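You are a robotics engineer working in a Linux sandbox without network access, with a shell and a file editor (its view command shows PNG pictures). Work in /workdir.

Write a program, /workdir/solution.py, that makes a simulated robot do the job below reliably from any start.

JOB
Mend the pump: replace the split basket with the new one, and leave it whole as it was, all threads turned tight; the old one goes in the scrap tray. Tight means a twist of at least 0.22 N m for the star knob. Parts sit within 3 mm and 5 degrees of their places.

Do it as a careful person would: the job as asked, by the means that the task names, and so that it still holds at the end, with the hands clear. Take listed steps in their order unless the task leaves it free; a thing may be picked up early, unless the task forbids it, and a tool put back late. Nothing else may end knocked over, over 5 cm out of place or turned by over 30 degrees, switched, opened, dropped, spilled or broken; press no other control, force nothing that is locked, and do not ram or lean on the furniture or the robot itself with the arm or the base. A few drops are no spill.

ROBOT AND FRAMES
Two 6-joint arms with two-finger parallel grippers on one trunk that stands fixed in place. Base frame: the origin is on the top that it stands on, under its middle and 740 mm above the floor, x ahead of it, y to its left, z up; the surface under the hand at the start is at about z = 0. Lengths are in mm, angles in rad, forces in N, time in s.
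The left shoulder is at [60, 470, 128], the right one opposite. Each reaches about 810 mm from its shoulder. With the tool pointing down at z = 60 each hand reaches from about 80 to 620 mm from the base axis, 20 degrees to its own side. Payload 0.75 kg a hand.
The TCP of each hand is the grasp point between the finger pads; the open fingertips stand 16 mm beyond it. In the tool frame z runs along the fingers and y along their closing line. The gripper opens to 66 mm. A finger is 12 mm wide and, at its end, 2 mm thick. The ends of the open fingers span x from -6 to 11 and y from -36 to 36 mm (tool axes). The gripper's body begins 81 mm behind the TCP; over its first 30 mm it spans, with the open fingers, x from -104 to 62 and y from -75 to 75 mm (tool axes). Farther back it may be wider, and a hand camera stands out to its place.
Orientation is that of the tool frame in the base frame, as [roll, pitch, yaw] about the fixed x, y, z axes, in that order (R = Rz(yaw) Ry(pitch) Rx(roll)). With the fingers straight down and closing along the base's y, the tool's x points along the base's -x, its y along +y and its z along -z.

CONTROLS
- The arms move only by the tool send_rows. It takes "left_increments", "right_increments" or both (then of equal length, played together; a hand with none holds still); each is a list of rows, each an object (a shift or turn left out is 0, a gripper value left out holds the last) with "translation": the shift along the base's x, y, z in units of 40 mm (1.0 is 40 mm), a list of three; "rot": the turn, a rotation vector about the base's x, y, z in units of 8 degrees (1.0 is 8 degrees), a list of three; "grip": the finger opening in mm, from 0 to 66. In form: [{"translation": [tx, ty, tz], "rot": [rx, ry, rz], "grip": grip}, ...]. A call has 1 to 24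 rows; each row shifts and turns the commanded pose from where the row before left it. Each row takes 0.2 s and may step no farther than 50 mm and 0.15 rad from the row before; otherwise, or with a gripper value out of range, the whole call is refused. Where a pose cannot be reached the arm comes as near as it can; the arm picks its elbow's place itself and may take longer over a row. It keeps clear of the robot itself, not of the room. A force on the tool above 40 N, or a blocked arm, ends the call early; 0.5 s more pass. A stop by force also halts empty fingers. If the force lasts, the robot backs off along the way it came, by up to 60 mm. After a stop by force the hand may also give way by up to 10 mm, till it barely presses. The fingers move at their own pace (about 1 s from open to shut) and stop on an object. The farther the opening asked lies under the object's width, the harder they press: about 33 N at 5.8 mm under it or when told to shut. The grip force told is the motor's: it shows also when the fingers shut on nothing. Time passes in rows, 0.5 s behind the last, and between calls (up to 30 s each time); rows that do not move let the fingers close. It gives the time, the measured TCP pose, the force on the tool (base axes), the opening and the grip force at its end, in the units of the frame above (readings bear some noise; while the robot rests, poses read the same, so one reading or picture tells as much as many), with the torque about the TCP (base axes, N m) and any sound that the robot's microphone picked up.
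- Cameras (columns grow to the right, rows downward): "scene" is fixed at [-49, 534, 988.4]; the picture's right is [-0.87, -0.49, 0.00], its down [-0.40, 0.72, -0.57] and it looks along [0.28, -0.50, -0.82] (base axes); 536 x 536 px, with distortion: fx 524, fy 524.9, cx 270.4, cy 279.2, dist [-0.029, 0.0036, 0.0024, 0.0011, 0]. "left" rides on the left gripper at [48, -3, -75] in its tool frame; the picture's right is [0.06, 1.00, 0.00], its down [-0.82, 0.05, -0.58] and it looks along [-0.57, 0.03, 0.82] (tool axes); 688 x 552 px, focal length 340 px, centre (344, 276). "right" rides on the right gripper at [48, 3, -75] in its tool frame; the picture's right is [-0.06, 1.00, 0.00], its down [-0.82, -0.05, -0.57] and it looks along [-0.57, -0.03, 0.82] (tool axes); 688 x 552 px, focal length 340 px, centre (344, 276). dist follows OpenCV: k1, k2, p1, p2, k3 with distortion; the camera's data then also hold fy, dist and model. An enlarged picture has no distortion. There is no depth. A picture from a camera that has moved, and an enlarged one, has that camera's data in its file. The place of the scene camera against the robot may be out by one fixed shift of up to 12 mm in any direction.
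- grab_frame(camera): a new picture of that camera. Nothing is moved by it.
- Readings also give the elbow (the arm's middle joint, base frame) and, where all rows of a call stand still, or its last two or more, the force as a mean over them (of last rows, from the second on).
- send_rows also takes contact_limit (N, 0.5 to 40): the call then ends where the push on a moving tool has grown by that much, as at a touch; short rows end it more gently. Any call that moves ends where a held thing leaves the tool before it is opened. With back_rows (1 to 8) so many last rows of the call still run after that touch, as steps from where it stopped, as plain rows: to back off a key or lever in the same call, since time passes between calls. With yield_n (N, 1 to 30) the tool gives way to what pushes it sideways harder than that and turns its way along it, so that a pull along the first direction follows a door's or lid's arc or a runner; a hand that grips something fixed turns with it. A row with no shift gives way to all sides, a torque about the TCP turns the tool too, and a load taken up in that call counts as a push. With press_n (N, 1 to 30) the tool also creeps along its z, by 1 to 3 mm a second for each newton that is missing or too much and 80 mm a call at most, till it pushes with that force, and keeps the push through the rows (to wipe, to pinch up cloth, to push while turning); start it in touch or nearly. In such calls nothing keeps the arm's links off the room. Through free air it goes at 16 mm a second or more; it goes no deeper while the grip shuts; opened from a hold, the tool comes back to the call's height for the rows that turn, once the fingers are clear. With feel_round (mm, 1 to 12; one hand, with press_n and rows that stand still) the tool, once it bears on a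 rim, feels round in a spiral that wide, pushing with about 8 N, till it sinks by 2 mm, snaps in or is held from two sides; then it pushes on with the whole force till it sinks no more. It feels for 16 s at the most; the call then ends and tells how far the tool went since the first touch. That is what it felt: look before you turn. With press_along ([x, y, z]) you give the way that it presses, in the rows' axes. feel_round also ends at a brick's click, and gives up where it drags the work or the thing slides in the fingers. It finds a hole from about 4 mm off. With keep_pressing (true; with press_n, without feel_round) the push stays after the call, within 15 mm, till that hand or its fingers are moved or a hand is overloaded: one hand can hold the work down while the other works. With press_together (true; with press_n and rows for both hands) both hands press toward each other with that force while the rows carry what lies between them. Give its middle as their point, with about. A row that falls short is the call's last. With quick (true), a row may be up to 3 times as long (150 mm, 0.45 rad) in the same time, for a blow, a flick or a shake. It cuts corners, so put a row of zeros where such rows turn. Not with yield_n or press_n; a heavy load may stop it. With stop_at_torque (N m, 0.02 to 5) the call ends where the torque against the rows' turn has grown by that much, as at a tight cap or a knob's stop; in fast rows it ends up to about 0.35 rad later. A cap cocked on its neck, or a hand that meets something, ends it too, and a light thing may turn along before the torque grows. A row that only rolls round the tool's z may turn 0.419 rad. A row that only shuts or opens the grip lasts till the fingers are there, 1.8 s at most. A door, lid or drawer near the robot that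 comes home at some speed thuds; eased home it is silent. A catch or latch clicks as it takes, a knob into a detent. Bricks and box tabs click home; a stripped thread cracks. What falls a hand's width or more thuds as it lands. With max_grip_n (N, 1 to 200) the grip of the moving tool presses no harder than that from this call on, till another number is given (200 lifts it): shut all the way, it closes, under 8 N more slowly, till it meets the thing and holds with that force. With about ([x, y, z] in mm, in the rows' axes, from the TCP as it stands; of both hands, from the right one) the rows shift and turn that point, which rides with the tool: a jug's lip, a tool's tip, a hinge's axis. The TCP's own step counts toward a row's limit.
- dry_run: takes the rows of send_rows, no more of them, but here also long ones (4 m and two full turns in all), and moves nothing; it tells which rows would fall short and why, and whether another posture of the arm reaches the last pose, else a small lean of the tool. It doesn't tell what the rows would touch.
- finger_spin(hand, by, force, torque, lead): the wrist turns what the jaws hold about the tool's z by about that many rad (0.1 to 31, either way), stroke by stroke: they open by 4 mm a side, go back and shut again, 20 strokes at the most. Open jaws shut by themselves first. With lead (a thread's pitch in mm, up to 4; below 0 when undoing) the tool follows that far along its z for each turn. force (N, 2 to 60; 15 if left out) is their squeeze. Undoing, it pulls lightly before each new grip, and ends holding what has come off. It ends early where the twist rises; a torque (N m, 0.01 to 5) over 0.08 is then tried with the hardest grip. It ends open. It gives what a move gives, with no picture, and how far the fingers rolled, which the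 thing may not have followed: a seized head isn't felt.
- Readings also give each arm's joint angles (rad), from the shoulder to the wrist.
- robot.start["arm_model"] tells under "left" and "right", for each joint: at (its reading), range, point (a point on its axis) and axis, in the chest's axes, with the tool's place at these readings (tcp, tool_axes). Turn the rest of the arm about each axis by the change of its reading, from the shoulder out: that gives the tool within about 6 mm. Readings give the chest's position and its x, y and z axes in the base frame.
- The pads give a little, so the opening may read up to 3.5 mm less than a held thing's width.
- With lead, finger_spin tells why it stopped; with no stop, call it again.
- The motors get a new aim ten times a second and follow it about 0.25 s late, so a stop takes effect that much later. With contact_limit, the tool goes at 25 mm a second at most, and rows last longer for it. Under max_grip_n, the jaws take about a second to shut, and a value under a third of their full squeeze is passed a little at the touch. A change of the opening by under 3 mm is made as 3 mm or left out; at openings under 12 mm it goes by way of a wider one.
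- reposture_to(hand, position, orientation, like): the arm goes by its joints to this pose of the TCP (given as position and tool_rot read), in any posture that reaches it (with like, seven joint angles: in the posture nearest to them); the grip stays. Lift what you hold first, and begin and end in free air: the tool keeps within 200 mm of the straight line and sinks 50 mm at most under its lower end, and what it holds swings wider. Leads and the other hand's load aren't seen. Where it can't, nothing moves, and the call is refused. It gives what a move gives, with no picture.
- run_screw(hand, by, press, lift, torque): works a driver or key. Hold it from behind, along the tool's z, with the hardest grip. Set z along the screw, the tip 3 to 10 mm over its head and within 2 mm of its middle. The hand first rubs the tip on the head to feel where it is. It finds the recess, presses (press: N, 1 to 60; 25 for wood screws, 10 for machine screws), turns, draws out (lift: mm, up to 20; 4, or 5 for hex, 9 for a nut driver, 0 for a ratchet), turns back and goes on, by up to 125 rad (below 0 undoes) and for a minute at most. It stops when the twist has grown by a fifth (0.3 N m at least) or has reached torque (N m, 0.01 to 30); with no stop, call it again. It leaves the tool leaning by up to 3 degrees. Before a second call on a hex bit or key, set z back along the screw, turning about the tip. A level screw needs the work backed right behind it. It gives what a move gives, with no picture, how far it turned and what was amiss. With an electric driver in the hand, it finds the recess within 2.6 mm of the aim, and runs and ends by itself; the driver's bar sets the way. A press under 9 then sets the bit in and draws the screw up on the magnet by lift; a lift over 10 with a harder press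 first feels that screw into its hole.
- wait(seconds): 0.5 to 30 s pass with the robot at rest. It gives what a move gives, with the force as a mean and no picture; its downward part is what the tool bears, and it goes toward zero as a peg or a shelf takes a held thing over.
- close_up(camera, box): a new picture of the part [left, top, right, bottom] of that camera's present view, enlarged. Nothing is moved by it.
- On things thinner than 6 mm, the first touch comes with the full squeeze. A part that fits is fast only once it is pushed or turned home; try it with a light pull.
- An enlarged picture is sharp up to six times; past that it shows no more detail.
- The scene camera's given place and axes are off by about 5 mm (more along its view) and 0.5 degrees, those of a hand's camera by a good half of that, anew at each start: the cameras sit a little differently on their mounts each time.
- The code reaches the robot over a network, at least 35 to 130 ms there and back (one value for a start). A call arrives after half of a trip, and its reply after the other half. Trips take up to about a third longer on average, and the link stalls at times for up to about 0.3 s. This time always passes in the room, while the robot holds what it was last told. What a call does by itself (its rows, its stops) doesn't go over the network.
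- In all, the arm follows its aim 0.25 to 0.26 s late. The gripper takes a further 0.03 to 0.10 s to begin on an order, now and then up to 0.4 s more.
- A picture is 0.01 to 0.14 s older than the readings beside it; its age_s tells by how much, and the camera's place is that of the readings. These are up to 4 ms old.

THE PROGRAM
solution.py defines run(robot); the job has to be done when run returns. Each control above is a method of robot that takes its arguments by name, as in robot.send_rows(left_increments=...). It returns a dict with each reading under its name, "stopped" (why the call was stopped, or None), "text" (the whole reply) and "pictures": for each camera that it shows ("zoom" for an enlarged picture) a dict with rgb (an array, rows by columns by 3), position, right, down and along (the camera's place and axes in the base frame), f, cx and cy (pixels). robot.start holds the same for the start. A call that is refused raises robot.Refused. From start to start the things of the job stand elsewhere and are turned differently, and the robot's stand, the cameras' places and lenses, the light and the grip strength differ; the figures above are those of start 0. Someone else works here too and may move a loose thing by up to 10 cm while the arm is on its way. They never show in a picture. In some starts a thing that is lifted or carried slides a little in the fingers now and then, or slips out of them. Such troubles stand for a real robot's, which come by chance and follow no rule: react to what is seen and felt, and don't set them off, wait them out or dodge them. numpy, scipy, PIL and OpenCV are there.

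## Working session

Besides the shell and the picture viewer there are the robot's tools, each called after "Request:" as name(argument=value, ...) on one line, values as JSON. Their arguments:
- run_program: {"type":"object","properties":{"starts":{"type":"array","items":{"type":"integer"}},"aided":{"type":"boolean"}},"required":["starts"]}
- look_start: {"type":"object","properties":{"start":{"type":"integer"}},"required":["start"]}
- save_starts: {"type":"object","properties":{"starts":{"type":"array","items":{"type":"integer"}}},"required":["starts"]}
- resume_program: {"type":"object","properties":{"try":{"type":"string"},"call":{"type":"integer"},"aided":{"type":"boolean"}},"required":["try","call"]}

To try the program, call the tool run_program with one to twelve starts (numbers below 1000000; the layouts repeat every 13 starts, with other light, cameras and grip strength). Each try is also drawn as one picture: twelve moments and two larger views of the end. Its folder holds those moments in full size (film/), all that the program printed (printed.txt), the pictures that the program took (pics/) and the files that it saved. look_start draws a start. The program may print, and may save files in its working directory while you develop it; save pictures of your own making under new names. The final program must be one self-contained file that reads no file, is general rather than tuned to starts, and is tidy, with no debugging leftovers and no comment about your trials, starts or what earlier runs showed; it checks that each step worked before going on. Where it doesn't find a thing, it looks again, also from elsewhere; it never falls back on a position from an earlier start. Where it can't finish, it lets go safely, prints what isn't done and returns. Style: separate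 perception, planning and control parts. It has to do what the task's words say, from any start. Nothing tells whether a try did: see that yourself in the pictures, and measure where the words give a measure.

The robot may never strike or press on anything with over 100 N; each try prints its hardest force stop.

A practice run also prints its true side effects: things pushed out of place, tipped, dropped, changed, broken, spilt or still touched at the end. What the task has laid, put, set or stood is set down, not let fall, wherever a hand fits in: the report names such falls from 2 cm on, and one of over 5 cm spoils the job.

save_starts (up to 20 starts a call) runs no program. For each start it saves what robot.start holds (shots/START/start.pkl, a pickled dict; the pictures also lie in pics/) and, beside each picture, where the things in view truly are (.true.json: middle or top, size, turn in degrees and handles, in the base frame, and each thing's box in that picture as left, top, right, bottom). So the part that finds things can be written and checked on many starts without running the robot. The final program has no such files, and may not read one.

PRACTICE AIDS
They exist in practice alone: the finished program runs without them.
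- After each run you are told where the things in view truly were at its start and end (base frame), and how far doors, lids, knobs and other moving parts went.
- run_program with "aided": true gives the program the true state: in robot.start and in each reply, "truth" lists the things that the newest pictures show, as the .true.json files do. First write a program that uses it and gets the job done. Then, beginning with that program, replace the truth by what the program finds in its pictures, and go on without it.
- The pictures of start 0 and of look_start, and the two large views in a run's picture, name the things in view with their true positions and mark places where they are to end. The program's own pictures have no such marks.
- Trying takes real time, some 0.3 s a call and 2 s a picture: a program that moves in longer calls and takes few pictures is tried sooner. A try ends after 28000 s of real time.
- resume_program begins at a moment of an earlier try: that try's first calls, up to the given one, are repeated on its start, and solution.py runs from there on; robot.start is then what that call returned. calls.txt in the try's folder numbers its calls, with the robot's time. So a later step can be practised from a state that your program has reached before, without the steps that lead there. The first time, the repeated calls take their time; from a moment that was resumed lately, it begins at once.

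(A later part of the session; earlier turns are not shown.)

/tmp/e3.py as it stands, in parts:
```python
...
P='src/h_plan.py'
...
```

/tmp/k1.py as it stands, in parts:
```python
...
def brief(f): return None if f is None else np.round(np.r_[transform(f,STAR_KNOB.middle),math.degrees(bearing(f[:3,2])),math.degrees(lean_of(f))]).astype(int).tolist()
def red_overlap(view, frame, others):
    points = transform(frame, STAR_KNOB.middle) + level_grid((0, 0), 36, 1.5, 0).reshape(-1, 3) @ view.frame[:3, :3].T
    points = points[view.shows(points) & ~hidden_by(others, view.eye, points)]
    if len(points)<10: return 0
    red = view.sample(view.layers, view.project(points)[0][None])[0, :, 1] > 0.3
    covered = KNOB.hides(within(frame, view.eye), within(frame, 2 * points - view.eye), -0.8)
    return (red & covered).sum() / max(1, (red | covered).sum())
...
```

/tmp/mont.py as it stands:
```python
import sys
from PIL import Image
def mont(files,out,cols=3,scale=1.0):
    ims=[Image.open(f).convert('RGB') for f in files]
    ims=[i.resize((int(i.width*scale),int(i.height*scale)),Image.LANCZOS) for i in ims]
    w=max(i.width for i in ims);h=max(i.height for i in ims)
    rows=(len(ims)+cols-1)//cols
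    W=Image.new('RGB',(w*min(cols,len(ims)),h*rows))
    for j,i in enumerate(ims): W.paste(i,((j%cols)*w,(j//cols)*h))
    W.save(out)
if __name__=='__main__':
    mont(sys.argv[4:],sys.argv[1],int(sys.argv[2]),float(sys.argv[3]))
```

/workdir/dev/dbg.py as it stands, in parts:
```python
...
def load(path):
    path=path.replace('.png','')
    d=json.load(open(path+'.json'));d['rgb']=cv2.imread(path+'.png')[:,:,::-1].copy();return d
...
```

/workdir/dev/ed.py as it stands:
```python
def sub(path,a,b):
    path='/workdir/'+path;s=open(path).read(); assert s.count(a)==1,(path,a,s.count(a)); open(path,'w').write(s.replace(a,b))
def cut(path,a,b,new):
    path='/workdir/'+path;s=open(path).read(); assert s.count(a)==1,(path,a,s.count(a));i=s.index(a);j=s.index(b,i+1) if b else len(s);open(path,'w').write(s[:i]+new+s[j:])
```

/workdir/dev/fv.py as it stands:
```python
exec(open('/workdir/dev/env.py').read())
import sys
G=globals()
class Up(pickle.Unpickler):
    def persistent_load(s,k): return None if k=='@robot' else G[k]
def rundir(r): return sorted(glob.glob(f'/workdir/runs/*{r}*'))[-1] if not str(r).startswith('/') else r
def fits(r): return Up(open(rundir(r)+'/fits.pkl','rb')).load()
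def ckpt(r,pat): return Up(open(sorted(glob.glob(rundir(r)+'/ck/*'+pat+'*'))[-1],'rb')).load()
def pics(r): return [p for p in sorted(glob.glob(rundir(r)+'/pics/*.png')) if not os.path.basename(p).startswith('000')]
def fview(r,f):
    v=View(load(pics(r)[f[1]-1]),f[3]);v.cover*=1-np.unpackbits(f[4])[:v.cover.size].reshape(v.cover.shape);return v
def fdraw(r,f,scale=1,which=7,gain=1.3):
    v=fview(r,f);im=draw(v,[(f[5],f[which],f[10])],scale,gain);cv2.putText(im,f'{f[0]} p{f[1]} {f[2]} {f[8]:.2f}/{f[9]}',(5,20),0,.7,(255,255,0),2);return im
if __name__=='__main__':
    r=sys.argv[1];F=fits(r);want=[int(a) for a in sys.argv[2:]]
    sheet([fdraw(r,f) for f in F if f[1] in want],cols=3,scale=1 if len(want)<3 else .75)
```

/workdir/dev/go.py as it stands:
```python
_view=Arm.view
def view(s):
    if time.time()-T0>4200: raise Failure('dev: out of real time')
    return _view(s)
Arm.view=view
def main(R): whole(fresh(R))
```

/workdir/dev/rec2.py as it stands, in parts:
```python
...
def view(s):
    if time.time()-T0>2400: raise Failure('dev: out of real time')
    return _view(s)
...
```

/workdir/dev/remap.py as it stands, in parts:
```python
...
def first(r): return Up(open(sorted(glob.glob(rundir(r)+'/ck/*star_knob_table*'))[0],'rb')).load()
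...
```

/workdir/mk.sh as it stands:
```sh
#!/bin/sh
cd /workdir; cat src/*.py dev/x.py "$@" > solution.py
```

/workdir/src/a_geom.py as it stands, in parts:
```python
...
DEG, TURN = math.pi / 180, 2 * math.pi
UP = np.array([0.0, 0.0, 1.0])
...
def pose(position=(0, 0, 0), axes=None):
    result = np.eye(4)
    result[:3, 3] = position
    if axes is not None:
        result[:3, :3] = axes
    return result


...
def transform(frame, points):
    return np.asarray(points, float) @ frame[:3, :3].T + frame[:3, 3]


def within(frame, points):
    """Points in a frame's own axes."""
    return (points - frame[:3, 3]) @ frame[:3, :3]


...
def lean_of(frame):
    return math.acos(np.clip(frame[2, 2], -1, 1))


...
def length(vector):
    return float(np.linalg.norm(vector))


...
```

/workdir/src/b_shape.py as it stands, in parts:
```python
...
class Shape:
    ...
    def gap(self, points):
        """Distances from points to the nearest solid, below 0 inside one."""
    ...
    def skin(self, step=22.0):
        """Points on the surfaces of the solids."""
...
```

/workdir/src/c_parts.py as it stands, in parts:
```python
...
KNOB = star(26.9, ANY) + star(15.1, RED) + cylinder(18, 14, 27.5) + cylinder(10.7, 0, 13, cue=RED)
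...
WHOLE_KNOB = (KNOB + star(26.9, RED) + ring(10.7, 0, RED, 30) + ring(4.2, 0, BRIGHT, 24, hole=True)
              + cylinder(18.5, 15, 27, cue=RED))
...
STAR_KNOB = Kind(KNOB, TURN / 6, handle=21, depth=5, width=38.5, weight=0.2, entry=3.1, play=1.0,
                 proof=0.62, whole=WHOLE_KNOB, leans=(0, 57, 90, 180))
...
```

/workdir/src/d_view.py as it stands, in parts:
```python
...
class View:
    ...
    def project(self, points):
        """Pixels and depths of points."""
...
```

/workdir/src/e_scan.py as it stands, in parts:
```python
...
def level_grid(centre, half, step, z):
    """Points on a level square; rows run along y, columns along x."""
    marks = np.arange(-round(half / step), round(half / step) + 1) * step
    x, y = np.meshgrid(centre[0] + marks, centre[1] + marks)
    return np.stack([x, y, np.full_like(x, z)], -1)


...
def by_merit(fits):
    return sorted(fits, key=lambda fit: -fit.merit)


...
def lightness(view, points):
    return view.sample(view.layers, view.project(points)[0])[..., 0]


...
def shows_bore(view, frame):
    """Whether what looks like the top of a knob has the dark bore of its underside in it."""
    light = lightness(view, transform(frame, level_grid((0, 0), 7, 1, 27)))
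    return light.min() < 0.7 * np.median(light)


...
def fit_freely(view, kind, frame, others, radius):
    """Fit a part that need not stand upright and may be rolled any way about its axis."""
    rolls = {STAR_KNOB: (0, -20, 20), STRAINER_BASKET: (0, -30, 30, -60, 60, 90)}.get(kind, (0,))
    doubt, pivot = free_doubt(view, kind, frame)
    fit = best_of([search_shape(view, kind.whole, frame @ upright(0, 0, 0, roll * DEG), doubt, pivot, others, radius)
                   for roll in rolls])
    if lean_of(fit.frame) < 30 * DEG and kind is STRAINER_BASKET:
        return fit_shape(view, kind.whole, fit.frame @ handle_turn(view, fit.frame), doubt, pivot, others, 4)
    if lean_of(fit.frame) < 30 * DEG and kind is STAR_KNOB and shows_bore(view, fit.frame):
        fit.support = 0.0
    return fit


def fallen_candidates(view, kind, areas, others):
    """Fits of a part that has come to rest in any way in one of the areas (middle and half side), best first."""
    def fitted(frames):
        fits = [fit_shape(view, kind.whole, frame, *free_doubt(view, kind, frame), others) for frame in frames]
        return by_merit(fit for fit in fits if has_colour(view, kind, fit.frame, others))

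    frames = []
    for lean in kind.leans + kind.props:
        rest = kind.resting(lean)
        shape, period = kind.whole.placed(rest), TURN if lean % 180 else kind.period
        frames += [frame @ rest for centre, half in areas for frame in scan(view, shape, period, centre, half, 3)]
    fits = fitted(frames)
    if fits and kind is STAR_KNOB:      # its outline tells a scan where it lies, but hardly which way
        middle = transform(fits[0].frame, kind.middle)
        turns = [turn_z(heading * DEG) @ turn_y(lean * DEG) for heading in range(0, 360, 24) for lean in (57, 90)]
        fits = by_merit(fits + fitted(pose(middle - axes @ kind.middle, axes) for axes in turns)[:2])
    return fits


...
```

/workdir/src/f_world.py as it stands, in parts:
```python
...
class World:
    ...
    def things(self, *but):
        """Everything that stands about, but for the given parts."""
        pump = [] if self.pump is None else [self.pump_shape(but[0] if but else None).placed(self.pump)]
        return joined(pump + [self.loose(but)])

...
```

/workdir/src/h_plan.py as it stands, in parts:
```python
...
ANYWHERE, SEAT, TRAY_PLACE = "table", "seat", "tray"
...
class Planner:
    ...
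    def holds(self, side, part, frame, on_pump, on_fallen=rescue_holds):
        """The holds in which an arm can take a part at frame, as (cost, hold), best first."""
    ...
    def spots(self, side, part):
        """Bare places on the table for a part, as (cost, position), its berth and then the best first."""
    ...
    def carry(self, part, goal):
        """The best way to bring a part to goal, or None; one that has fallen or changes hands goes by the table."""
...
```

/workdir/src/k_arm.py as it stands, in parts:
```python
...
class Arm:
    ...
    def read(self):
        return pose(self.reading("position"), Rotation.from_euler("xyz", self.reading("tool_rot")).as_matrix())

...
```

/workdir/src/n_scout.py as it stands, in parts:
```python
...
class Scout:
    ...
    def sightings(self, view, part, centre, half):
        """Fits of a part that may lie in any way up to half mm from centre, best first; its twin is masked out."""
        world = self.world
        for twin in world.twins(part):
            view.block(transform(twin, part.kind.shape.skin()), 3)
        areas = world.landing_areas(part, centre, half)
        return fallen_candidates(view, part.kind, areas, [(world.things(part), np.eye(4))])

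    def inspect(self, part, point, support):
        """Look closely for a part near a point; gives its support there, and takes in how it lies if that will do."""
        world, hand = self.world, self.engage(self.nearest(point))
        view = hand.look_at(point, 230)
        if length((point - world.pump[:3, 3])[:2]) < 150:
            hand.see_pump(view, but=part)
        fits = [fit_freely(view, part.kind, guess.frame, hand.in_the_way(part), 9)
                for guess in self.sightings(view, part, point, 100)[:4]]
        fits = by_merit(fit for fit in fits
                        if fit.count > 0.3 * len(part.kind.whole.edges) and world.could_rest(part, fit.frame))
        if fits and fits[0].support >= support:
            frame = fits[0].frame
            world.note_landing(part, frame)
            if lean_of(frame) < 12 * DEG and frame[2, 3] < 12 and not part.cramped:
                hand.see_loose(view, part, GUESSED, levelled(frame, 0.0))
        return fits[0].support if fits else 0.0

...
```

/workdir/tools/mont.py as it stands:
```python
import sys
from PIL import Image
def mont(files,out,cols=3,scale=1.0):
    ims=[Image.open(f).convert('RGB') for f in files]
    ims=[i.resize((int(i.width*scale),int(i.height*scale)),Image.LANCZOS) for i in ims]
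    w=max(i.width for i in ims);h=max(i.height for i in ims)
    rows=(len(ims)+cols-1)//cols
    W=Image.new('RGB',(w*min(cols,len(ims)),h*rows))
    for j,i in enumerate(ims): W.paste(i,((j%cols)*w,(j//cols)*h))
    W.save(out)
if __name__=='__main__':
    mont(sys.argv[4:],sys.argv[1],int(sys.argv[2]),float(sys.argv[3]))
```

```bash
cd /workdir; cat > dev/t2.sh <<'E'
#!/bin/sh
for r in "$@"; do echo "## $r"; grep -E "=====|!!|FAILED|DROP|INSPECT| plan |clasp|lowered|Traceback|Error" -A0 --no-group-separator /workdir/runs/$r/notes.txt -n | cut -d: -f1 > /tmp/ln; awk 'NR==FNR{k[$1]=1;next} (FNR in k){print; if(/INSPECT/){getline;print}}' /tmp/ln /workdir/runs/$r/notes.txt | sed -e 's/  */ /g' -e 's/believed/b/' -e 's/ F \[.*\] tw / /' -e 's/\[ /[/g' | cut -c1-${W:-135} | awk '/INSPECT/{printf "%s",$0;next}1' | uniq | head -${N:-60}; done
E
chmod +x dev/t2.sh; N=50 dev/t2.sh 038_start165 038_start169
```

```text
## 038_start165
 35 ===== TOPPLE new basket
 35 plan right tilt 0 cost 7 None
 37 plan right tilt 0 cost 7 None
 44 clasp p [380.9 -215.7 122.1] 0.01 w 7.8 33.0
 47 DROP new basket [298.3 -181.9 110.6 1.6 44.6]
 58 INSPECT True 0.82 fallen 58 new basket b [416. -259.3 45.9 52.7 80.1] true [([421.0, -255.0, 46.0], 57.0, 82)]
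 58 ===== new basket table t 140.0 real 177
 59 plan right tilt 90 cost 122 [364.6 -392.1 34.6 52.7 80.1]
 61 plan right tilt 90 cost 122 [364.2 -392.5 35.7 54.5 81.2]
 66 clasp p [434.6 -276.7 108.8] 0.01 w 2.9 33.1
 79 lowered -5.3 p [434.5 -463.2 99. ] [1.5 -0.3 -4.6 0.2 -0.8 -0.4] -0.02 w 2.9 33.3
 86 INSPECT True 0.78 fallen 86 new basket b [425.9 -428. 43.2 -111.7 81. ] true [([433.0, -424.0, 45.0], 62.0, 81)]
 87 plan right tilt 64 cost 59 None
 89 plan right tilt 56 cost 54 None
 92 !! Mishap see_closely the new basket is not where it was
 98 INSPECT True 0.74 fallen 98 new basket b [426.1 -428.2 43.5 64.3 80.4] true [([433.0, -424.0, 45.0], 62.0, 81)]
 99 plan right tilt 64 cost 59 None
 101 plan right tilt 64 cost 59 None
 109 clasp p [476.7 -448.8 57.3] -0.02 w 38.7 32.8
 121 lowered 1.7 p [420.4 -418.7 121.3] [0.7 0.4 1.7 -0.1 -0.9 0.2] -0.01 w 38.7 33.1
 128 INSPECT True 0.85 standing 128 new basket b [418.9 -421. 63. -155.1 0. ] true [([426.0, -417.0, 64.0], 26.0, 0)]
 128 ===== RECOVERED new basket [418.9 -421. 0. -155.1 0. ] [([426.0, -417.0, 64.0], 26.0, 0)]
 128 ===== TOPPLE new basket
 128 plan right tilt 0 cost 6 None
 130 plan right tilt 0 cost 6 None
 136 clasp p [420.9 -420.1 120.4] 0.03 w 7.8 32.4
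 139 DROP new basket [502.6 -423.9 109.4 -146.6 44.1]
 150 INSPECT True 0.86 fallen 150 new basket b [422.7 -499.8 44.9 132.1 81.6] true [([428.0, -496.0, 46.0], -48.0, 82)]
 150 ===== new basket table t 393.1 real 497
 151 plan right tilt 90 cost 137 [472.6 -386.6 36.4 132.1 81.6]
 153 plan right tilt 90 cost 137 [472.5 -386.4 36.9 131.9 81.9]
 160 clasp p [386.5 -493.6 107.9] 0.03 w 3.4 33.1
 171 lowered 1.4 p [389.7 -416.1 108.5] [1.3 0.7 0.6 0.2 -0.5 0.2] 0.01 w 3.4 33.0
 178 INSPECT True 0.79 fallen 178 new basket b [422.9 -422. 45.1 130.4 81.5] true [([429.0, -418.0, 46.0], -51.0, 82)]
 179 plan right tilt -72 cost 71 None
 181 plan right tilt -72 cost 71 None
 186 clasp p [377.1 -444. 60.3] -0.01 w 39.5 32.8
 198 lowered -1.0 p [324.7 -283.4 114.6] [0.5 1. -1. 0.2 0.1 -0.2] -0.13 w 39.5 32.4
 206 INSPECT True 0.90 standing 206 new basket b [321.9 -280.8 63. 50.6 0. ] true [([327.0, -276.0, 64.0], -129.0, 0)]
 206 ===== RECOVERED new basket [321.9 -280.8 0. 50.6 0. ] [([327.0, -276.0, 64.0], -129.0, 0)]
 206 ===== TOPPLE new basket
 206 plan right tilt 0 cost 6 None
 208 plan right tilt 0 cost 6 None
 214 clasp p [323.3 -278.4 119.5] -0.01 w 7.8 32.5
 217 DROP new basket [242.1 -278.9 107. 58.4 42.2]
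 228 INSPECT True 0.92 standing 228 new basket b [258.4 -285.6 63. 50.5 0. ] true [([263.0, -281.0, 64.0], -129.0, 0)]
 228 ===== RECOVERED new basket [258.4 -285.6 0. 50.5 0. ] [([263.0, -281.0, 64.0], -129.0, 0)]
 228 ===== star knob table t 601.2 real 775
 229 plan left tilt 0 cost 3 None
 232 plan left tilt 0 cost 3 None
## 038_start169
 35 ===== TOPPLE new basket
 35 plan right tilt 0 cost 20 None
 37 plan right tilt 0 cost 20 None
 42 clasp p [310. -379.9 120.4] -0.02 w 8.0 27.2
 45 DROP new basket [228.2 -403.8 100. 167. 42.6]
 56 INSPECT True 0.90 fallen 56 new basket b [293.9 -490.4 45.4 -119.1 80.1] true [([291.0, -491.0, 46.0], 60.0, 82)]
 56 ===== new basket table t 135.8 real 185
 57 plan right tilt 90 cost 125 [366.9 -488. 34.7 -119.1 80.1]
 59 plan right tilt 90 cost 125 [367.2 -487.5 34.7 -121.7 79.9]
 64 clasp p [323.1 -486.5 110.5] 0.02 w 3.4 26.9
 77 lowered -2.8 p [451.5 -525.3 111.3] [4. 1.5 -0.9 -0.1 -1.3 0.4] -0.03 w 3.4 27.0
 84 INSPECT True 0.78 fallen 84 new basket b [423.9 -521.4 45. 60. 81.4] true [([423.0, -525.0, 46.0], 60.0, 82)]
 85 plan right tilt -64 cost 79 None
 87 plan right tilt -64 cost 79 None
 95 clasp p [470. -543.5 62.5] 0.01 w 8.0 27.7
 108 lowered -0.4 p [443. -510.2 115.1] [0.4 -0.1 -0.4 -0.4 -0.8 0. ] -0.01 w 8.0 26.7
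 115 INSPECT True 0.86 standing 115 new basket b [441.3 -520.3 63. 79.2 0. ] true [([439.0, -523.0, 64.0], 79.0, 0)]
 115 ===== RECOVERED new basket [441.3 -520.3 0. 79.2 0. ] [([439.0, -523.0, 64.0], 79.0, 0)]
 115 ===== TOPPLE new basket
 115 plan right tilt 0 cost 24 None
 117 plan right tilt 0 cost 24 None
 124 clasp p [440.7 -516.8 120.1] -0.01 w 8.0 27.2
 127 DROP new basket [424.2 -594.5 107.8 79. 40.7]
 138 INSPECT True 0.75 fallen 138 new basket b [451.3 -459.4 41.9 72.3 83.8] true [([448.0, -463.0, 46.0], 79.0, 82)]
 138 ===== new basket table t 360.5 real 475
 139 plan right tilt 90 cost 118 [405.7 -581. 40.4 72.3 83.8]
 141 plan right tilt 90 cost 119 [407.7 -581.1 36.3 72.3 81.5]
 146 clasp p [447.7 -434.8 109.6] 0.03 w 3.0 26.9
 159 lowered -2.2 p [423.3 -494.9 109.8] [3.7 -0.6 -2.2 -0.2 -1.2 -0.2] -0.02 w 3.0 26.8
 166 INSPECT True 0.76 fallen 166 new basket b [424.5 -522.1 43. 94. 81.8] true [([422.0, -523.0, 46.0], 106.0, 82)]
 167 plan right tilt 40 cost 59 None
 169 plan right tilt 40 cost 59 None
 175 clasp p [435.2 -466.3 54.9] 0.01 w 8.0 27.0
 188 lowered -0.4 p [442.3 -520.6 120.1] [2.5 -0.8 -0.4 -0.3 -1. 0.1] 0.03 w 8.0 27.1
 195 INSPECT True 0.80 standing 195 new basket b [443.5 -521.8 63. 143.5 0. ] true [([441.0, -524.0, 64.0], -37.0, 0)]
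 195 ===== RECOVERED new basket [443.5 -521.8 0. 143.5 0. ] [([441.0, -524.0, 64.0], -37.0, 0)]
 195 ===== TOPPLE new basket
 195 plan right tilt 0 cost 21 None
 197 plan right tilt 0 cost 21 None
 202 clasp p [446.6 -522.7 120.6] 0.01 w 8.0 26.7
 205 DROP new basket [462.9 -596.5 99.1 150.7 39.9]
 217 INSPECT False 0.55 standing 217 new basket b None true [([523.0, -465.0, -694.0], -159.0, 82)]
 222 INSPECT False 0.47 standing 222 new basket b None true []
 224 INSPECT False 0.32 standing 224 new basket b None true []
 227 INSPECT False 0.62 standing 227 new basket b None true []
 229 INSPECT False 0.52 standing 229 new basket b None true []
 235 INSPECT False 0.60 standing 235 new basket b None true []
 238 INSPECT False 0.59 standing 238 new basket b None true []
 240 INSPECT False 0.68 standing 240 new basket b None true []
 245 INSPECT False 0.00 standing 245 new basket b None true []
```

```bash
cd /workdir && N=200 dev/t2.sh 038_start165 | sed -n '51,70p'; N=28 dev/t2.sh 038_start167;  N=200 dev/t2.sh 038_start172 | grep -v " plan " | tail -42
```

```text
 232 plan left tilt 0 cost 3 None
 266 clasp p [266.9 83.8 258.8] 0.02 w 38.4 4.2
 280 lowered 0.0 p [320.8 418.2 30.9] [1.1 -0.3 -0. 0. -0.5 -0.1] -0.01 w 37.4 30.1
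 284 ===== TOPPLE star knob
 284 plan left tilt 0 cost 8 None
 286 plan left tilt 0 cost 8 None
 292 clasp p [321. 419.2 25.6] 0.03 w 37.6 33.4
 295 DROP star knob [308.7 404.8 57.3 107.5 55.9]
 306 INSPECT False 0.00 standing 306 star knob b None true []
 327 INSPECT False 0.00 standing 327 star knob b None true []
 335 !! Failure search the star knob is nowhere to be seen
 335 FAILED Failure('the star knob is nowhere to be seen')
## 038_start167
 36 ===== TOPPLE new basket
 36 plan left tilt 0 cost 86 None
 38 plan left tilt 0 cost 86 None
 44 clasp p [-40.7 130.6 121.3] -0.02 w 7.9 31.8
 47 DROP new basket [-94. 185.1 99.9 156.9 37.5]
 58 INSPECT True 0.80 fallen 58 new basket b [20.1 144.8 46.2 55.6 79.2] true [([16.0, 148.0, 46.0], -121.0, 82)]
 58 ===== new basket table t 148.2 real 181
 59 plan left tilt 90 cost 179 [-309. 417.8 34.5 55.6 79.2]
 61 plan left tilt 90 cost 162 [-309.5 417.7 35.4 73.1 81. ]
 67 clasp p [36.4 129.6 111.9] 0.00 w 3.0 32.4
 82 lowered 0.9 p [-253.3 347.1 108.3] [-1.2 -1.4 0.7 -0.3 0.6 -0.2] -0.02 w 3.0 31.6
 92 INSPECT False 0.65 fallen 92 new basket b [-311.3 416. 98.4 71.8 0. ] true [([-260.0, 383.0, 46.0], -115.0, 82)]
 94 INSPECT True 0.74 fallen 94 new basket b [-268.3 381.2 33. 49.7 82.6] true [([-260.0, 383.0, 46.0], -115.0, 82)]
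 95 plan left tilt -72 cost 132 None
 97 plan left tilt -72 cost 131 None
 100 !! Mishap see_closely the new basket is not where it was
 108 INSPECT False 0.57 fallen 108 new basket b [-268.9 382. 37.6 63.1 82.1] true [([-260.0, 383.0, 46.0], -115.0, 82)]
 111 INSPECT False 0.58 fallen 111 new basket b [-268.9 382. 37.6 63.1 82.1] true [([-260.0, 383.0, 46.0], -115.0, 82)]
 114 INSPECT False 0.60 fallen 114 new basket b [-268.9 382. 37.6 63.1 82.1] true [([-260.0, 383.0, 46.0], -115.0, 82)]
 116 INSPECT False 0.00 fallen 116 new basket b [-268.9 382. 37.6 63.1 82.1] true [([-260.0, 383.0, 46.0], -115.0, 82)]
 120 INSPECT False 0.70 fallen 120 new basket b [-268.9 382. 37.6 63.1 82.1] true [([-260.0, 383.0, 46.0], -115.0, 82)]
 123 INSPECT False 0.70 fallen 123 new basket b [-268.9 382. 37.6 63.1 82.1] true [([-260.0, 383.0, 46.0], -115.0, 82)]
 125 INSPECT False 0.52 fallen 125 new basket b [-268.9 382. 37.6 63.1 82.1] true [([-260.0, 383.0, 46.0], -115.0, 82)]
 127 INSPECT False 0.62 fallen 127 new basket b [-268.9 382. 37.6 63.1 82.1] true [([-260.0, 383.0, 46.0], -115.0, 82)]
 131 INSPECT False 0.61 fallen 131 new basket b [-268.9 382. 37.6 63.1 82.1] true [([-260.0, 383.0, 46.0], -115.0, 82)]
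 133 INSPECT True 0.72 fallen 133 new basket b [389.2 58.5 212.6 -37. 80.1] true [([-260.0, 383.0, 46.0], -115.0, 82)]
 134 plan left tilt 48 cost 147 None
 140 INSPECT False 0.62 fallen 140 new basket b [389.2 58.5 212.6 -37. 80.1] true [([-260.0, 383.0, 46.0], -115.0, 82)]
 163 lowered -0.9 p [433.3 -228.1 110.5] [0.5 1.5 -1.6 0.3 -0.3 -0.1] -0.01 w 3.0 33.2
 170 INSPECT True 0.87 fallen 170 new basket b [442. -203.2 46.3 -61.6 81.6] true [([445.0, -211.0, 46.0], -61.0, 82)]
 181 clasp p [418.8 -254.6 56.1] -0.01 w 8.0 33.2
 194 lowered -0.3 p [420.5 -60.1 119.9] [0.8 0.8 -0.3 0.7 -0.3 -0.2] -0.12 w 8.0 32.8
 201 INSPECT True 0.77 standing 201 new basket b [421.2 -59.7 63. 77.9 0. ] true [([427.0, -66.0, 64.0], 77.0, 0)]
 201 ===== RECOVERED new basket [421.2 -59.7 0. 77.9 0. ] [([427.0, -66.0, 64.0], 77.0, 0)]
 201 ===== TOPPLE new basket
 208 clasp p [421.5 -59.3 118.3] 0.04 w 8.0 33.1
 211 DROP new basket [447.5 10.8 96.1 79.4 40.1]
 224 INSPECT True 0.85 fallen 224 new basket b [416.2 -96.9 45.2 -81.7 81.4] true [([420.0, -104.0, 46.0], 94.0, 82)]
 224 ===== new basket table t 758.5 real 1062
 232 clasp p [408.7 -121.3 113.3] 0.02 w 3.2 33.1
 244 lowered 1.5 p [436.3 -227.9 113.5] [1.3 0.8 0.8 0.4 -0.4 0.1] 0.01 w 3.2 33.2
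 251 INSPECT True 0.85 fallen 251 new basket b [439.6 -201.9 46.1 -77. 81.5] true [([443.0, -209.0, 46.0], 97.0, 82)]
 260 clasp p [422.4 -255.4 55.9] -0.01 w 8.0 32.5
 273 lowered -0.1 p [420.7 -59.6 120.4] [0.8 1. -0.1 0.5 -0.2 -0.3] -0.09 w 8.0 32.7
 280 INSPECT True 0.79 standing 280 new basket b [420.8 -58.9 63. 78.6 0. ] true [([426.0, -65.0, 64.0], -102.0, 0)]
 280 ===== RECOVERED new basket [420.8 -58.9 0. 78.6 0. ] [([426.0, -65.0, 64.0], -102.0, 0)]
 280 ===== star knob table t 964.8 real 1357
 320 clasp p [286.8 -44.2 257.3] -0.01 w 39.4 4.1
 334 lowered 0.7 p [340.8 -199.7 27.5] [0.1 0.2 0.7 0.5 -0.3 -0.1] -0.02 w 38.4 29.1
 338 ===== TOPPLE star knob
 345 clasp p [339.4 -199.8 26.6] -0.04 w 38.4 33.1
 348 DROP star knob [319.9 -196.4 70.5 -123.7 48.7]
 359 INSPECT True 0.72 fallen 359 star knob b [388.4 -215.7 17.5 -146.3 178.9] true []
 359 ===== star knob table t 1146.7 real 1507
 368 clasp p [394.9 -217.3 23.7] -0.01 w 37.8 32.4
 380 lowered 2.6 p [346.1 -201.4 24. ] [0.9 0.1 2.6 0.1 -0.1 -0.3] -0.06 w 37.8 32.4
 388 INSPECT True 0.75 fallen 388 star knob b [340.4 -199.1 16.5 -146.8 177.6] true [([126.0, -27.0, 237.0], -98.0, 0), ([344.0, -204.0, 15.0], -87.0, 180)]
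 396 clasp p [347.4 -200.5 21.3] -0.00 w 38.0 32.7
 408 lowered 2.4 p [344. -201. 30.2] [0.7 -0.1 2.4 0.4 0. -0.3] -0.02 w 38.0 33.3
 416 INSPECT True 0.83 fallen 416 star knob b [357.4 -203.6 16.3 -176.7 56.5] true [([126.0, -27.0, 237.0], -98.0, 0), ([360.0, -209.0, 16.0], 65.0, 56)]
 426 clasp p [350.6 -202.2 25.2] 0.00 w 37.8 32.8
 438 lowered 0.0 p [341.6 -200. 27.5] [0.7 0.1 0. 0.5 -0.1 0.1] -0.00 w 37.8 32.6
 445 INSPECT True 0.85 standing 445 star knob b [345.1 -201.8 13.4 -7.3 0. ] true [([126.0, -27.0, 237.0], -98.0, 0), ([348.0, -207.0, 15.0], 52.0, 0)]
 445 ===== RECOVERED star knob [345.1 -201.8 0. -7.3 0. ] [([126.0, -27.0, 237.0], -98.0, 0), ([348.0, -207.0, 15.0], 52.0, 0)]
 445 ===== TOPPLE star knob
 452 clasp p [344.9 -201.2 25.5] -0.05 w 37.8 32.9
 455 DROP star knob [341.7 -181.9 69.7 0. 55.2]
 466 INSPECT True 0.87 fallen 466 star knob b [272.2 -164.9 16.3 -44.2 55.2] true [([126.0, -27.0, 237.0], -98.0, 0), ([277.0, -170.0, 16.0], 132.0, 56)]
 466 ===== star knob table t 1367.5 real 1699
 492 FAILED Failure('no hand can bring the star knob to the table')
```

```bash
cd /workdir && awk '$1>=295' runs/038_start165/notes.txt | grep "WATCH\|REPLY\|sightings" | cut -c1-200 | head; ls runs/038_start165/pics/*scene.png | tail -12 | tr '\n' ' '; python3 tools/mont.py /tmp/a.png 2 1 $(ls runs/038_start165/pics/*scene.png | tail -1) $(ls runs/038_start167/pics/*scene.png | tail -1)
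```

```text
 304    sightings [308.4 404.3   0. ] 250 pic 84 0.99/156 [228.9 450.2   8.8  14.    4.5] | 0.99/156 [229.1 450.1   8.8  73.8   4.8] | 1.00/136 [ 228.3  449.4   25.8 -166.2  177.1]
 306     sightings [228.9 450.2   8.8] 100 pic 85 0.96/146 [228.3 448.6   8.6  15.    7. ] | 0.95/149 [228.4 448.9   8.5  14.    8. ] | 0.95/149 [228.4 449.    8.4  73.6   8.4]
 308    sightings [200.   0.   0.] 520 pic 86 0.77/150 [214.1 442.9  18.1 -85.4  57.1] | 0.74/156 [215.5 442.1  16.7 -44.8  55.2] | 0.69/149 [212.4 442.9  17.8 -62.8  55. ]
 309    sightings [200.   0.   0.] 520 pic 87 0.79/150 [214.  442.7  18.2 -85.6  57. ] | 0.74/156 [215.6 442.1  17.  -43.6  55.7] | 0.68/149 [212.5 442.8  18.  -64.1  55.1]
 311    sightings [382.2 214.7   0. ] 300 pic 88 
 314    sightings [ 379.6 -217.3    0. ] 300 pic 89 
 315    sightings [200.   0.   0.] 520 pic 90 0.77/150 [214.  442.8  18.2 -84.8  57.1] | 0.75/155 [215.6 442.1  17.  -44.2  55.7] | 0.68/149 [212.6 442.8  18.  -63.9  54.9]
 317    sightings [471.1 478.8   0. ] 300 pic 91 0.55/155 [740.5 442.7   5.6   3.3   4.6] | 0.53/150 [ 734.   457.5   21.1 -113.2   53.8] | 0.52/157 [741.7 449.2   6.5 -84.2  54.4]
 318    sightings [ 465.2 -484.2    0. ] 300 pic 92 
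 319    sightings [200.   0.   0.] 520 pic 93 0.78/150 [214.  442.7  18.1 -85.   57. ] | 0.73/156 [215.6 442.   16.9 -44.3  55.5] | 0.69/149 [212.5 442.8  17.9 -63.5  55. ]
runs/038_start165/pics/135_scene.png runs/038_start165/pics/178_scene.png runs/038_start165/pics/192_scene.png runs/038_start165/pics/208_scene.png runs/038_start165/pics/221_scene.png runs/038_start165/pics/261_scene.png runs/038_start165/pics/307_scene.png runs/038_start165/pics/344_scene.png runs/038_start165/pics/345_scene.png runs/038_start165/pics/351_scene.png runs/038_start165/pics/355_scene.png runs/038_start165/pics/364_scene.png 
```

View /tmp/a.png

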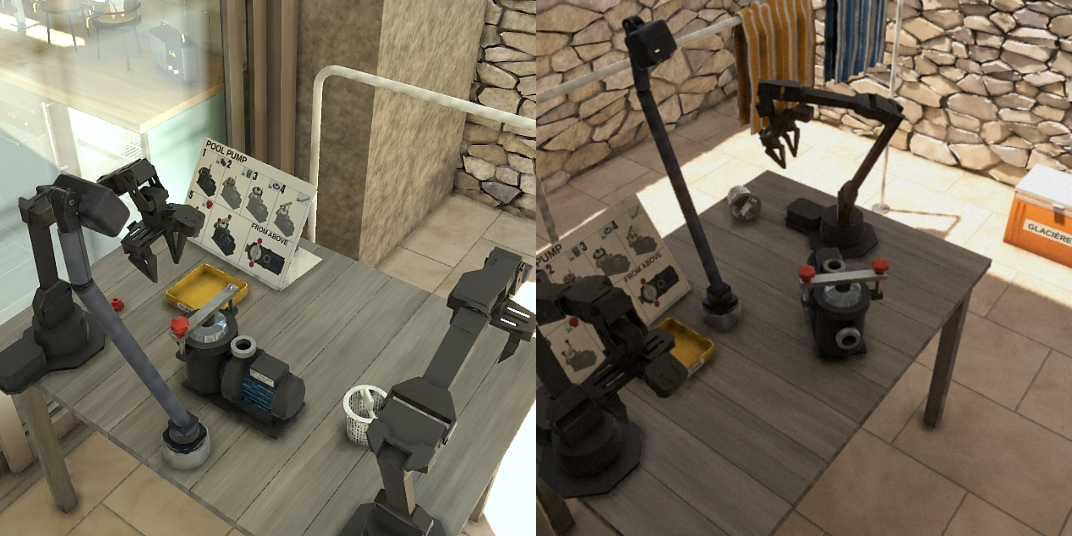

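```bash
cd /workdir && cat > /tmp/e4.py <<'E'
exec(open('/workdir/dev/ed.py').read())
S='src/e_scan.py'
sub(S,'''        fits = by_merit(fits + fitted(pose(middle - axes @ kind.middle, axes) for axes in turns)[:2])
    return fits
''','''        fits = by_merit(fits + fitted(pose(middle - axes @ kind.middle, axes) for axes in turns))
    spines = [transform(fit.frame, [kind.middle, kind.middle + UP * 50]) for fit in fits]
    return [fit for i, fit in enumerate(fits) if all(np.abs(spines[i] - better).max() > 14 for better in spines[:i])]
''')
sub(S,'''    """Fits of a part that has come to rest in any way in one of the areas (middle and half side), best first."""''','''    """Distinct fits of a part that lies in any way in one of the areas (middle and half side), best first."""''')
E
python3 /tmp/e4.py; cat > /tmp/k3.py <<'E'
exec(open('/tmp/k1.py').read().split("for d in sorted")[0])
runs=sorted(glob.glob('/workdir/runs/03[23478]_*'))[int(sys.argv[1])::2]
for d in runs:
    if not os.path.exists(d+'/fits.pkl'): continue
    L=open(d+'/notes.txt').read().split('\n');T={}
    for a,b in zip(L,L[1:]):
        if 'INSPECT' in a and 'star knob believed' in b: T[int(a.split()[0])]=b.split('true')[1]
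    if not T: continue
    F=[f for f in fits(d) if f[2]=='free' and f[5] is WHOLE_KNOB and f[0] in T]
    for n in sorted({f[0] for f in F}):
        fs=[f for f in F if f[0]==n];v=fview(d,fs[0]);others=fs[0][10]
        if max(red_overlap(v,f[7],others) for f in fs)<.5: continue
        old=max(fs,key=lambda f:f[8]**3*f[9]**.5);c=transform(fs[0][6],STAR_KNOB.middle);t0=time.time()
        g=fallen_candidates(v,STAR_KNOB,[(c*(1,1,0)+UP*(171 if c[2]>100 else 0),100)],others)
        new=by_merit(fit_freely(v,STAR_KNOB,x.frame,others,9) for x in g[:4])
        tr=[int(t) for t in re.findall(r', (\d+)\)',T[n])]
        if not new or abs(brief(new[0].frame)[4]-brief(old[7])[4])>10 or new[0].support<old[8]-.04:
            print(d[-12:],n,tr,'old %.2f %d'%(old[8],brief(old[7])[4]),'new',' | '.join('%.2f %d'%(x.support,brief(x.frame)[4]) for x in new),'%.1fs'%(time.time()-t0))
        else: print('.',end='',flush=True)
E
(python3 /tmp/k3.py 0 > /tmp/k3a.txt 2>&1 &); python3 /tmp/k3.py 1; sleep 25; cat /tmp/k3a.txt
cat > /tmp/p172.py <<'E'
exec(open('/workdir/dev/fv.py').read().split("if __name__")[0])
n,J=Up(open(sorted(glob.glob('/workdir/runs/038_start172/ck/*failed*'))[-1],'rb')).load();W,P=J.world,J.planner
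part=[k for k in W.knobs if k.fallen][0];print(part.frame[:3,2],W.things(part).gap(transform(part.frame,KNOB.skin())).min())
for s in P.chains: print(s,len(P.holds(s,part,part.frame,False)),len(P.holds(s,part,part.frame,False,pinches)),len(P.spots(s,part)))
print(P.carry(part,ANYWHERE) is not None)
E
python3 /tmp/p172.py
```

```text
......032_start128 172 [180, 0] old 0.64 178 new 0.65 45 | 0.64 178 | 0.58 54 | 0.00 3 2.8s
.........037_start163 198 [90, 0] old 0.66 53 new 0.76 97 | 0.64 53 | 0.61 57 | 0.48 172 2.9s
................032_start126 162 [0, 90] old 0.52 6 new 0.59 79 | 0.54 7 | 0.43 92 | 0.39 7 3.4s
....033_start131 190 [] old 0.87 178 new 0.87 45 | 0.87 178 | 0.77 57 | 0.00 12 2.7s
.............[ 0.8  -0.16  0.57] -3.7024266685542955
left 0 0 504
right 0 0 415
False
```

```bash
cd /workdir && cat > /tmp/e5.py <<'E'
exec(open('/workdir/dev/ed.py').read())
S='src/e_scan.py'
sub(S,'''    """Whether what looks like the top of a knob has the dark bore of its underside in it."""
    light = lightness(view, transform(frame, level_grid((0, 0), 7, 1, 27)))
    return light.min() < 0.7 * np.median(light)
''','''    """Whether what looks like the top of a knob has the dark bore of its underside in it."""
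    light, eye = lightness(view, transform(frame, level_grid((0, 0), 7, 1, 27))), within(frame, view.eye)
    return eye[2] > 0.6 * length(eye) and light.min() < 0.7 * np.median(light)
''')
sub(S,'    if lean_of(fit.frame) < 30 * DEG and kind is STAR_KNOB and shows_bore(view, fit.frame):','    if kind is STAR_KNOB and shows_bore(view, fit.frame):')
E
python3 /tmp/e5.py; (python3 /tmp/k3.py 0 > /tmp/k3a.txt 2>&1 &); python3 /tmp/k3.py 1; sleep 25; cat /tmp/k3a.txt
```

```text
................037_start163 198 [90, 0] old 0.66 53 new 0.76 97 | 0.64 53 | 0.61 57 | 0.48 172 2.8s
................032_start126 162 [0, 90] old 0.52 6 new 0.59 79 | 0.54 7 | 0.43 92 | 0.39 7 2.8s
..................
```

```bash
cd /workdir && cat > /tmp/k4.py <<'E'
exec(open('/tmp/k1.py').read().split("for d in sorted")[0])
d='038_start165';fs=[f for f in fits(d) if f[2]=='free' and f[0]==306];v=fview(d,fs[0]);others=fs[0][10]
print([(round(f[8],2),brief(f[7])) for f in fs],[round(red_overlap(v,f[7],others),2) for f in fs])
g=fallen_candidates(v,STAR_KNOB,[(np.array([229,450,0.]),100)],others)
for x in g[:6]:
    y=fit_freely(v,STAR_KNOB,x.frame,others,9);print('%.2f/%d'%(x.support,x.count),brief(x.frame),'-> %.2f'%y.support,brief(y.frame))
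p=v.project(np.array([229,450,15.]))[0].astype(int);cv2.imwrite('/tmp/a.png',cv2.resize(v.rgb[max(0,p[1]-70):p[1]+70,p[0]-70:p[0]+70,::-1],None,fx=3,fy=3))
E
python3 /tmp/k4.py
```

```text
[(0.0, [228, 449, 9, -94, 10]), (0.0, [228, 449, 9, -94, 11]), (0.0, [228, 449, 9, -94, 11]), (0.8, [229, 455, 2, -100, 42])] [np.float64(0.92), np.float64(0.93), np.float64(0.93), np.float64(0.92)]
0.98/153 [228, 448, 9, -90, 7] -> 0.00 [228, 449, 9, -93, 10]
0.79/145 [230, 455, 7, -101, 49] -> 0.00 [229, 455, 2, -100, 42]
0.77/134 [229, 450, 16, 92, 178] -> 0.77 [229, 450, 17, 91, 178]
0.73/150 [225, 452, 13, -50, 47] -> 0.00 [225, 454, 7, -54, 45]
0.66/145 [231, 451, 15, -143, 57] -> 0.00 [232, 451, 12, -145, 50]
0.63/151 [231, 449, 8, 148, 50] -> 0.00 [231, 449, 7, 148, 47]
```

View /tmp/a.png

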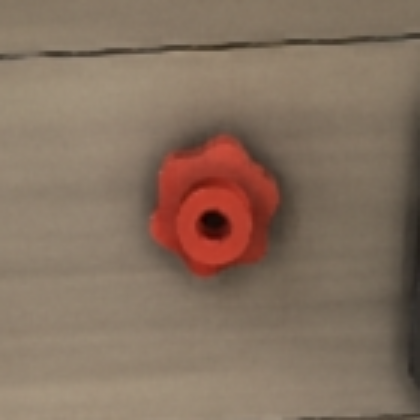

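```bash
cd /workdir && python3 - <<'E'
exec(open('/workdir/dev/ed.py').read())
sub('src/n_scout.py','self.sightings(view, part, point, 100)[:4]]','self.sightings(view, part, point, 100)[:6]]')
E
awk 'length>120{print FILENAME": "FNR}' src/*.py; cp -r src bak/src_039; ./mk.sh dev/go.py; python3 -c "import ast;ast.parse(open('solution.py').read())"
```

```text
(no output)
```

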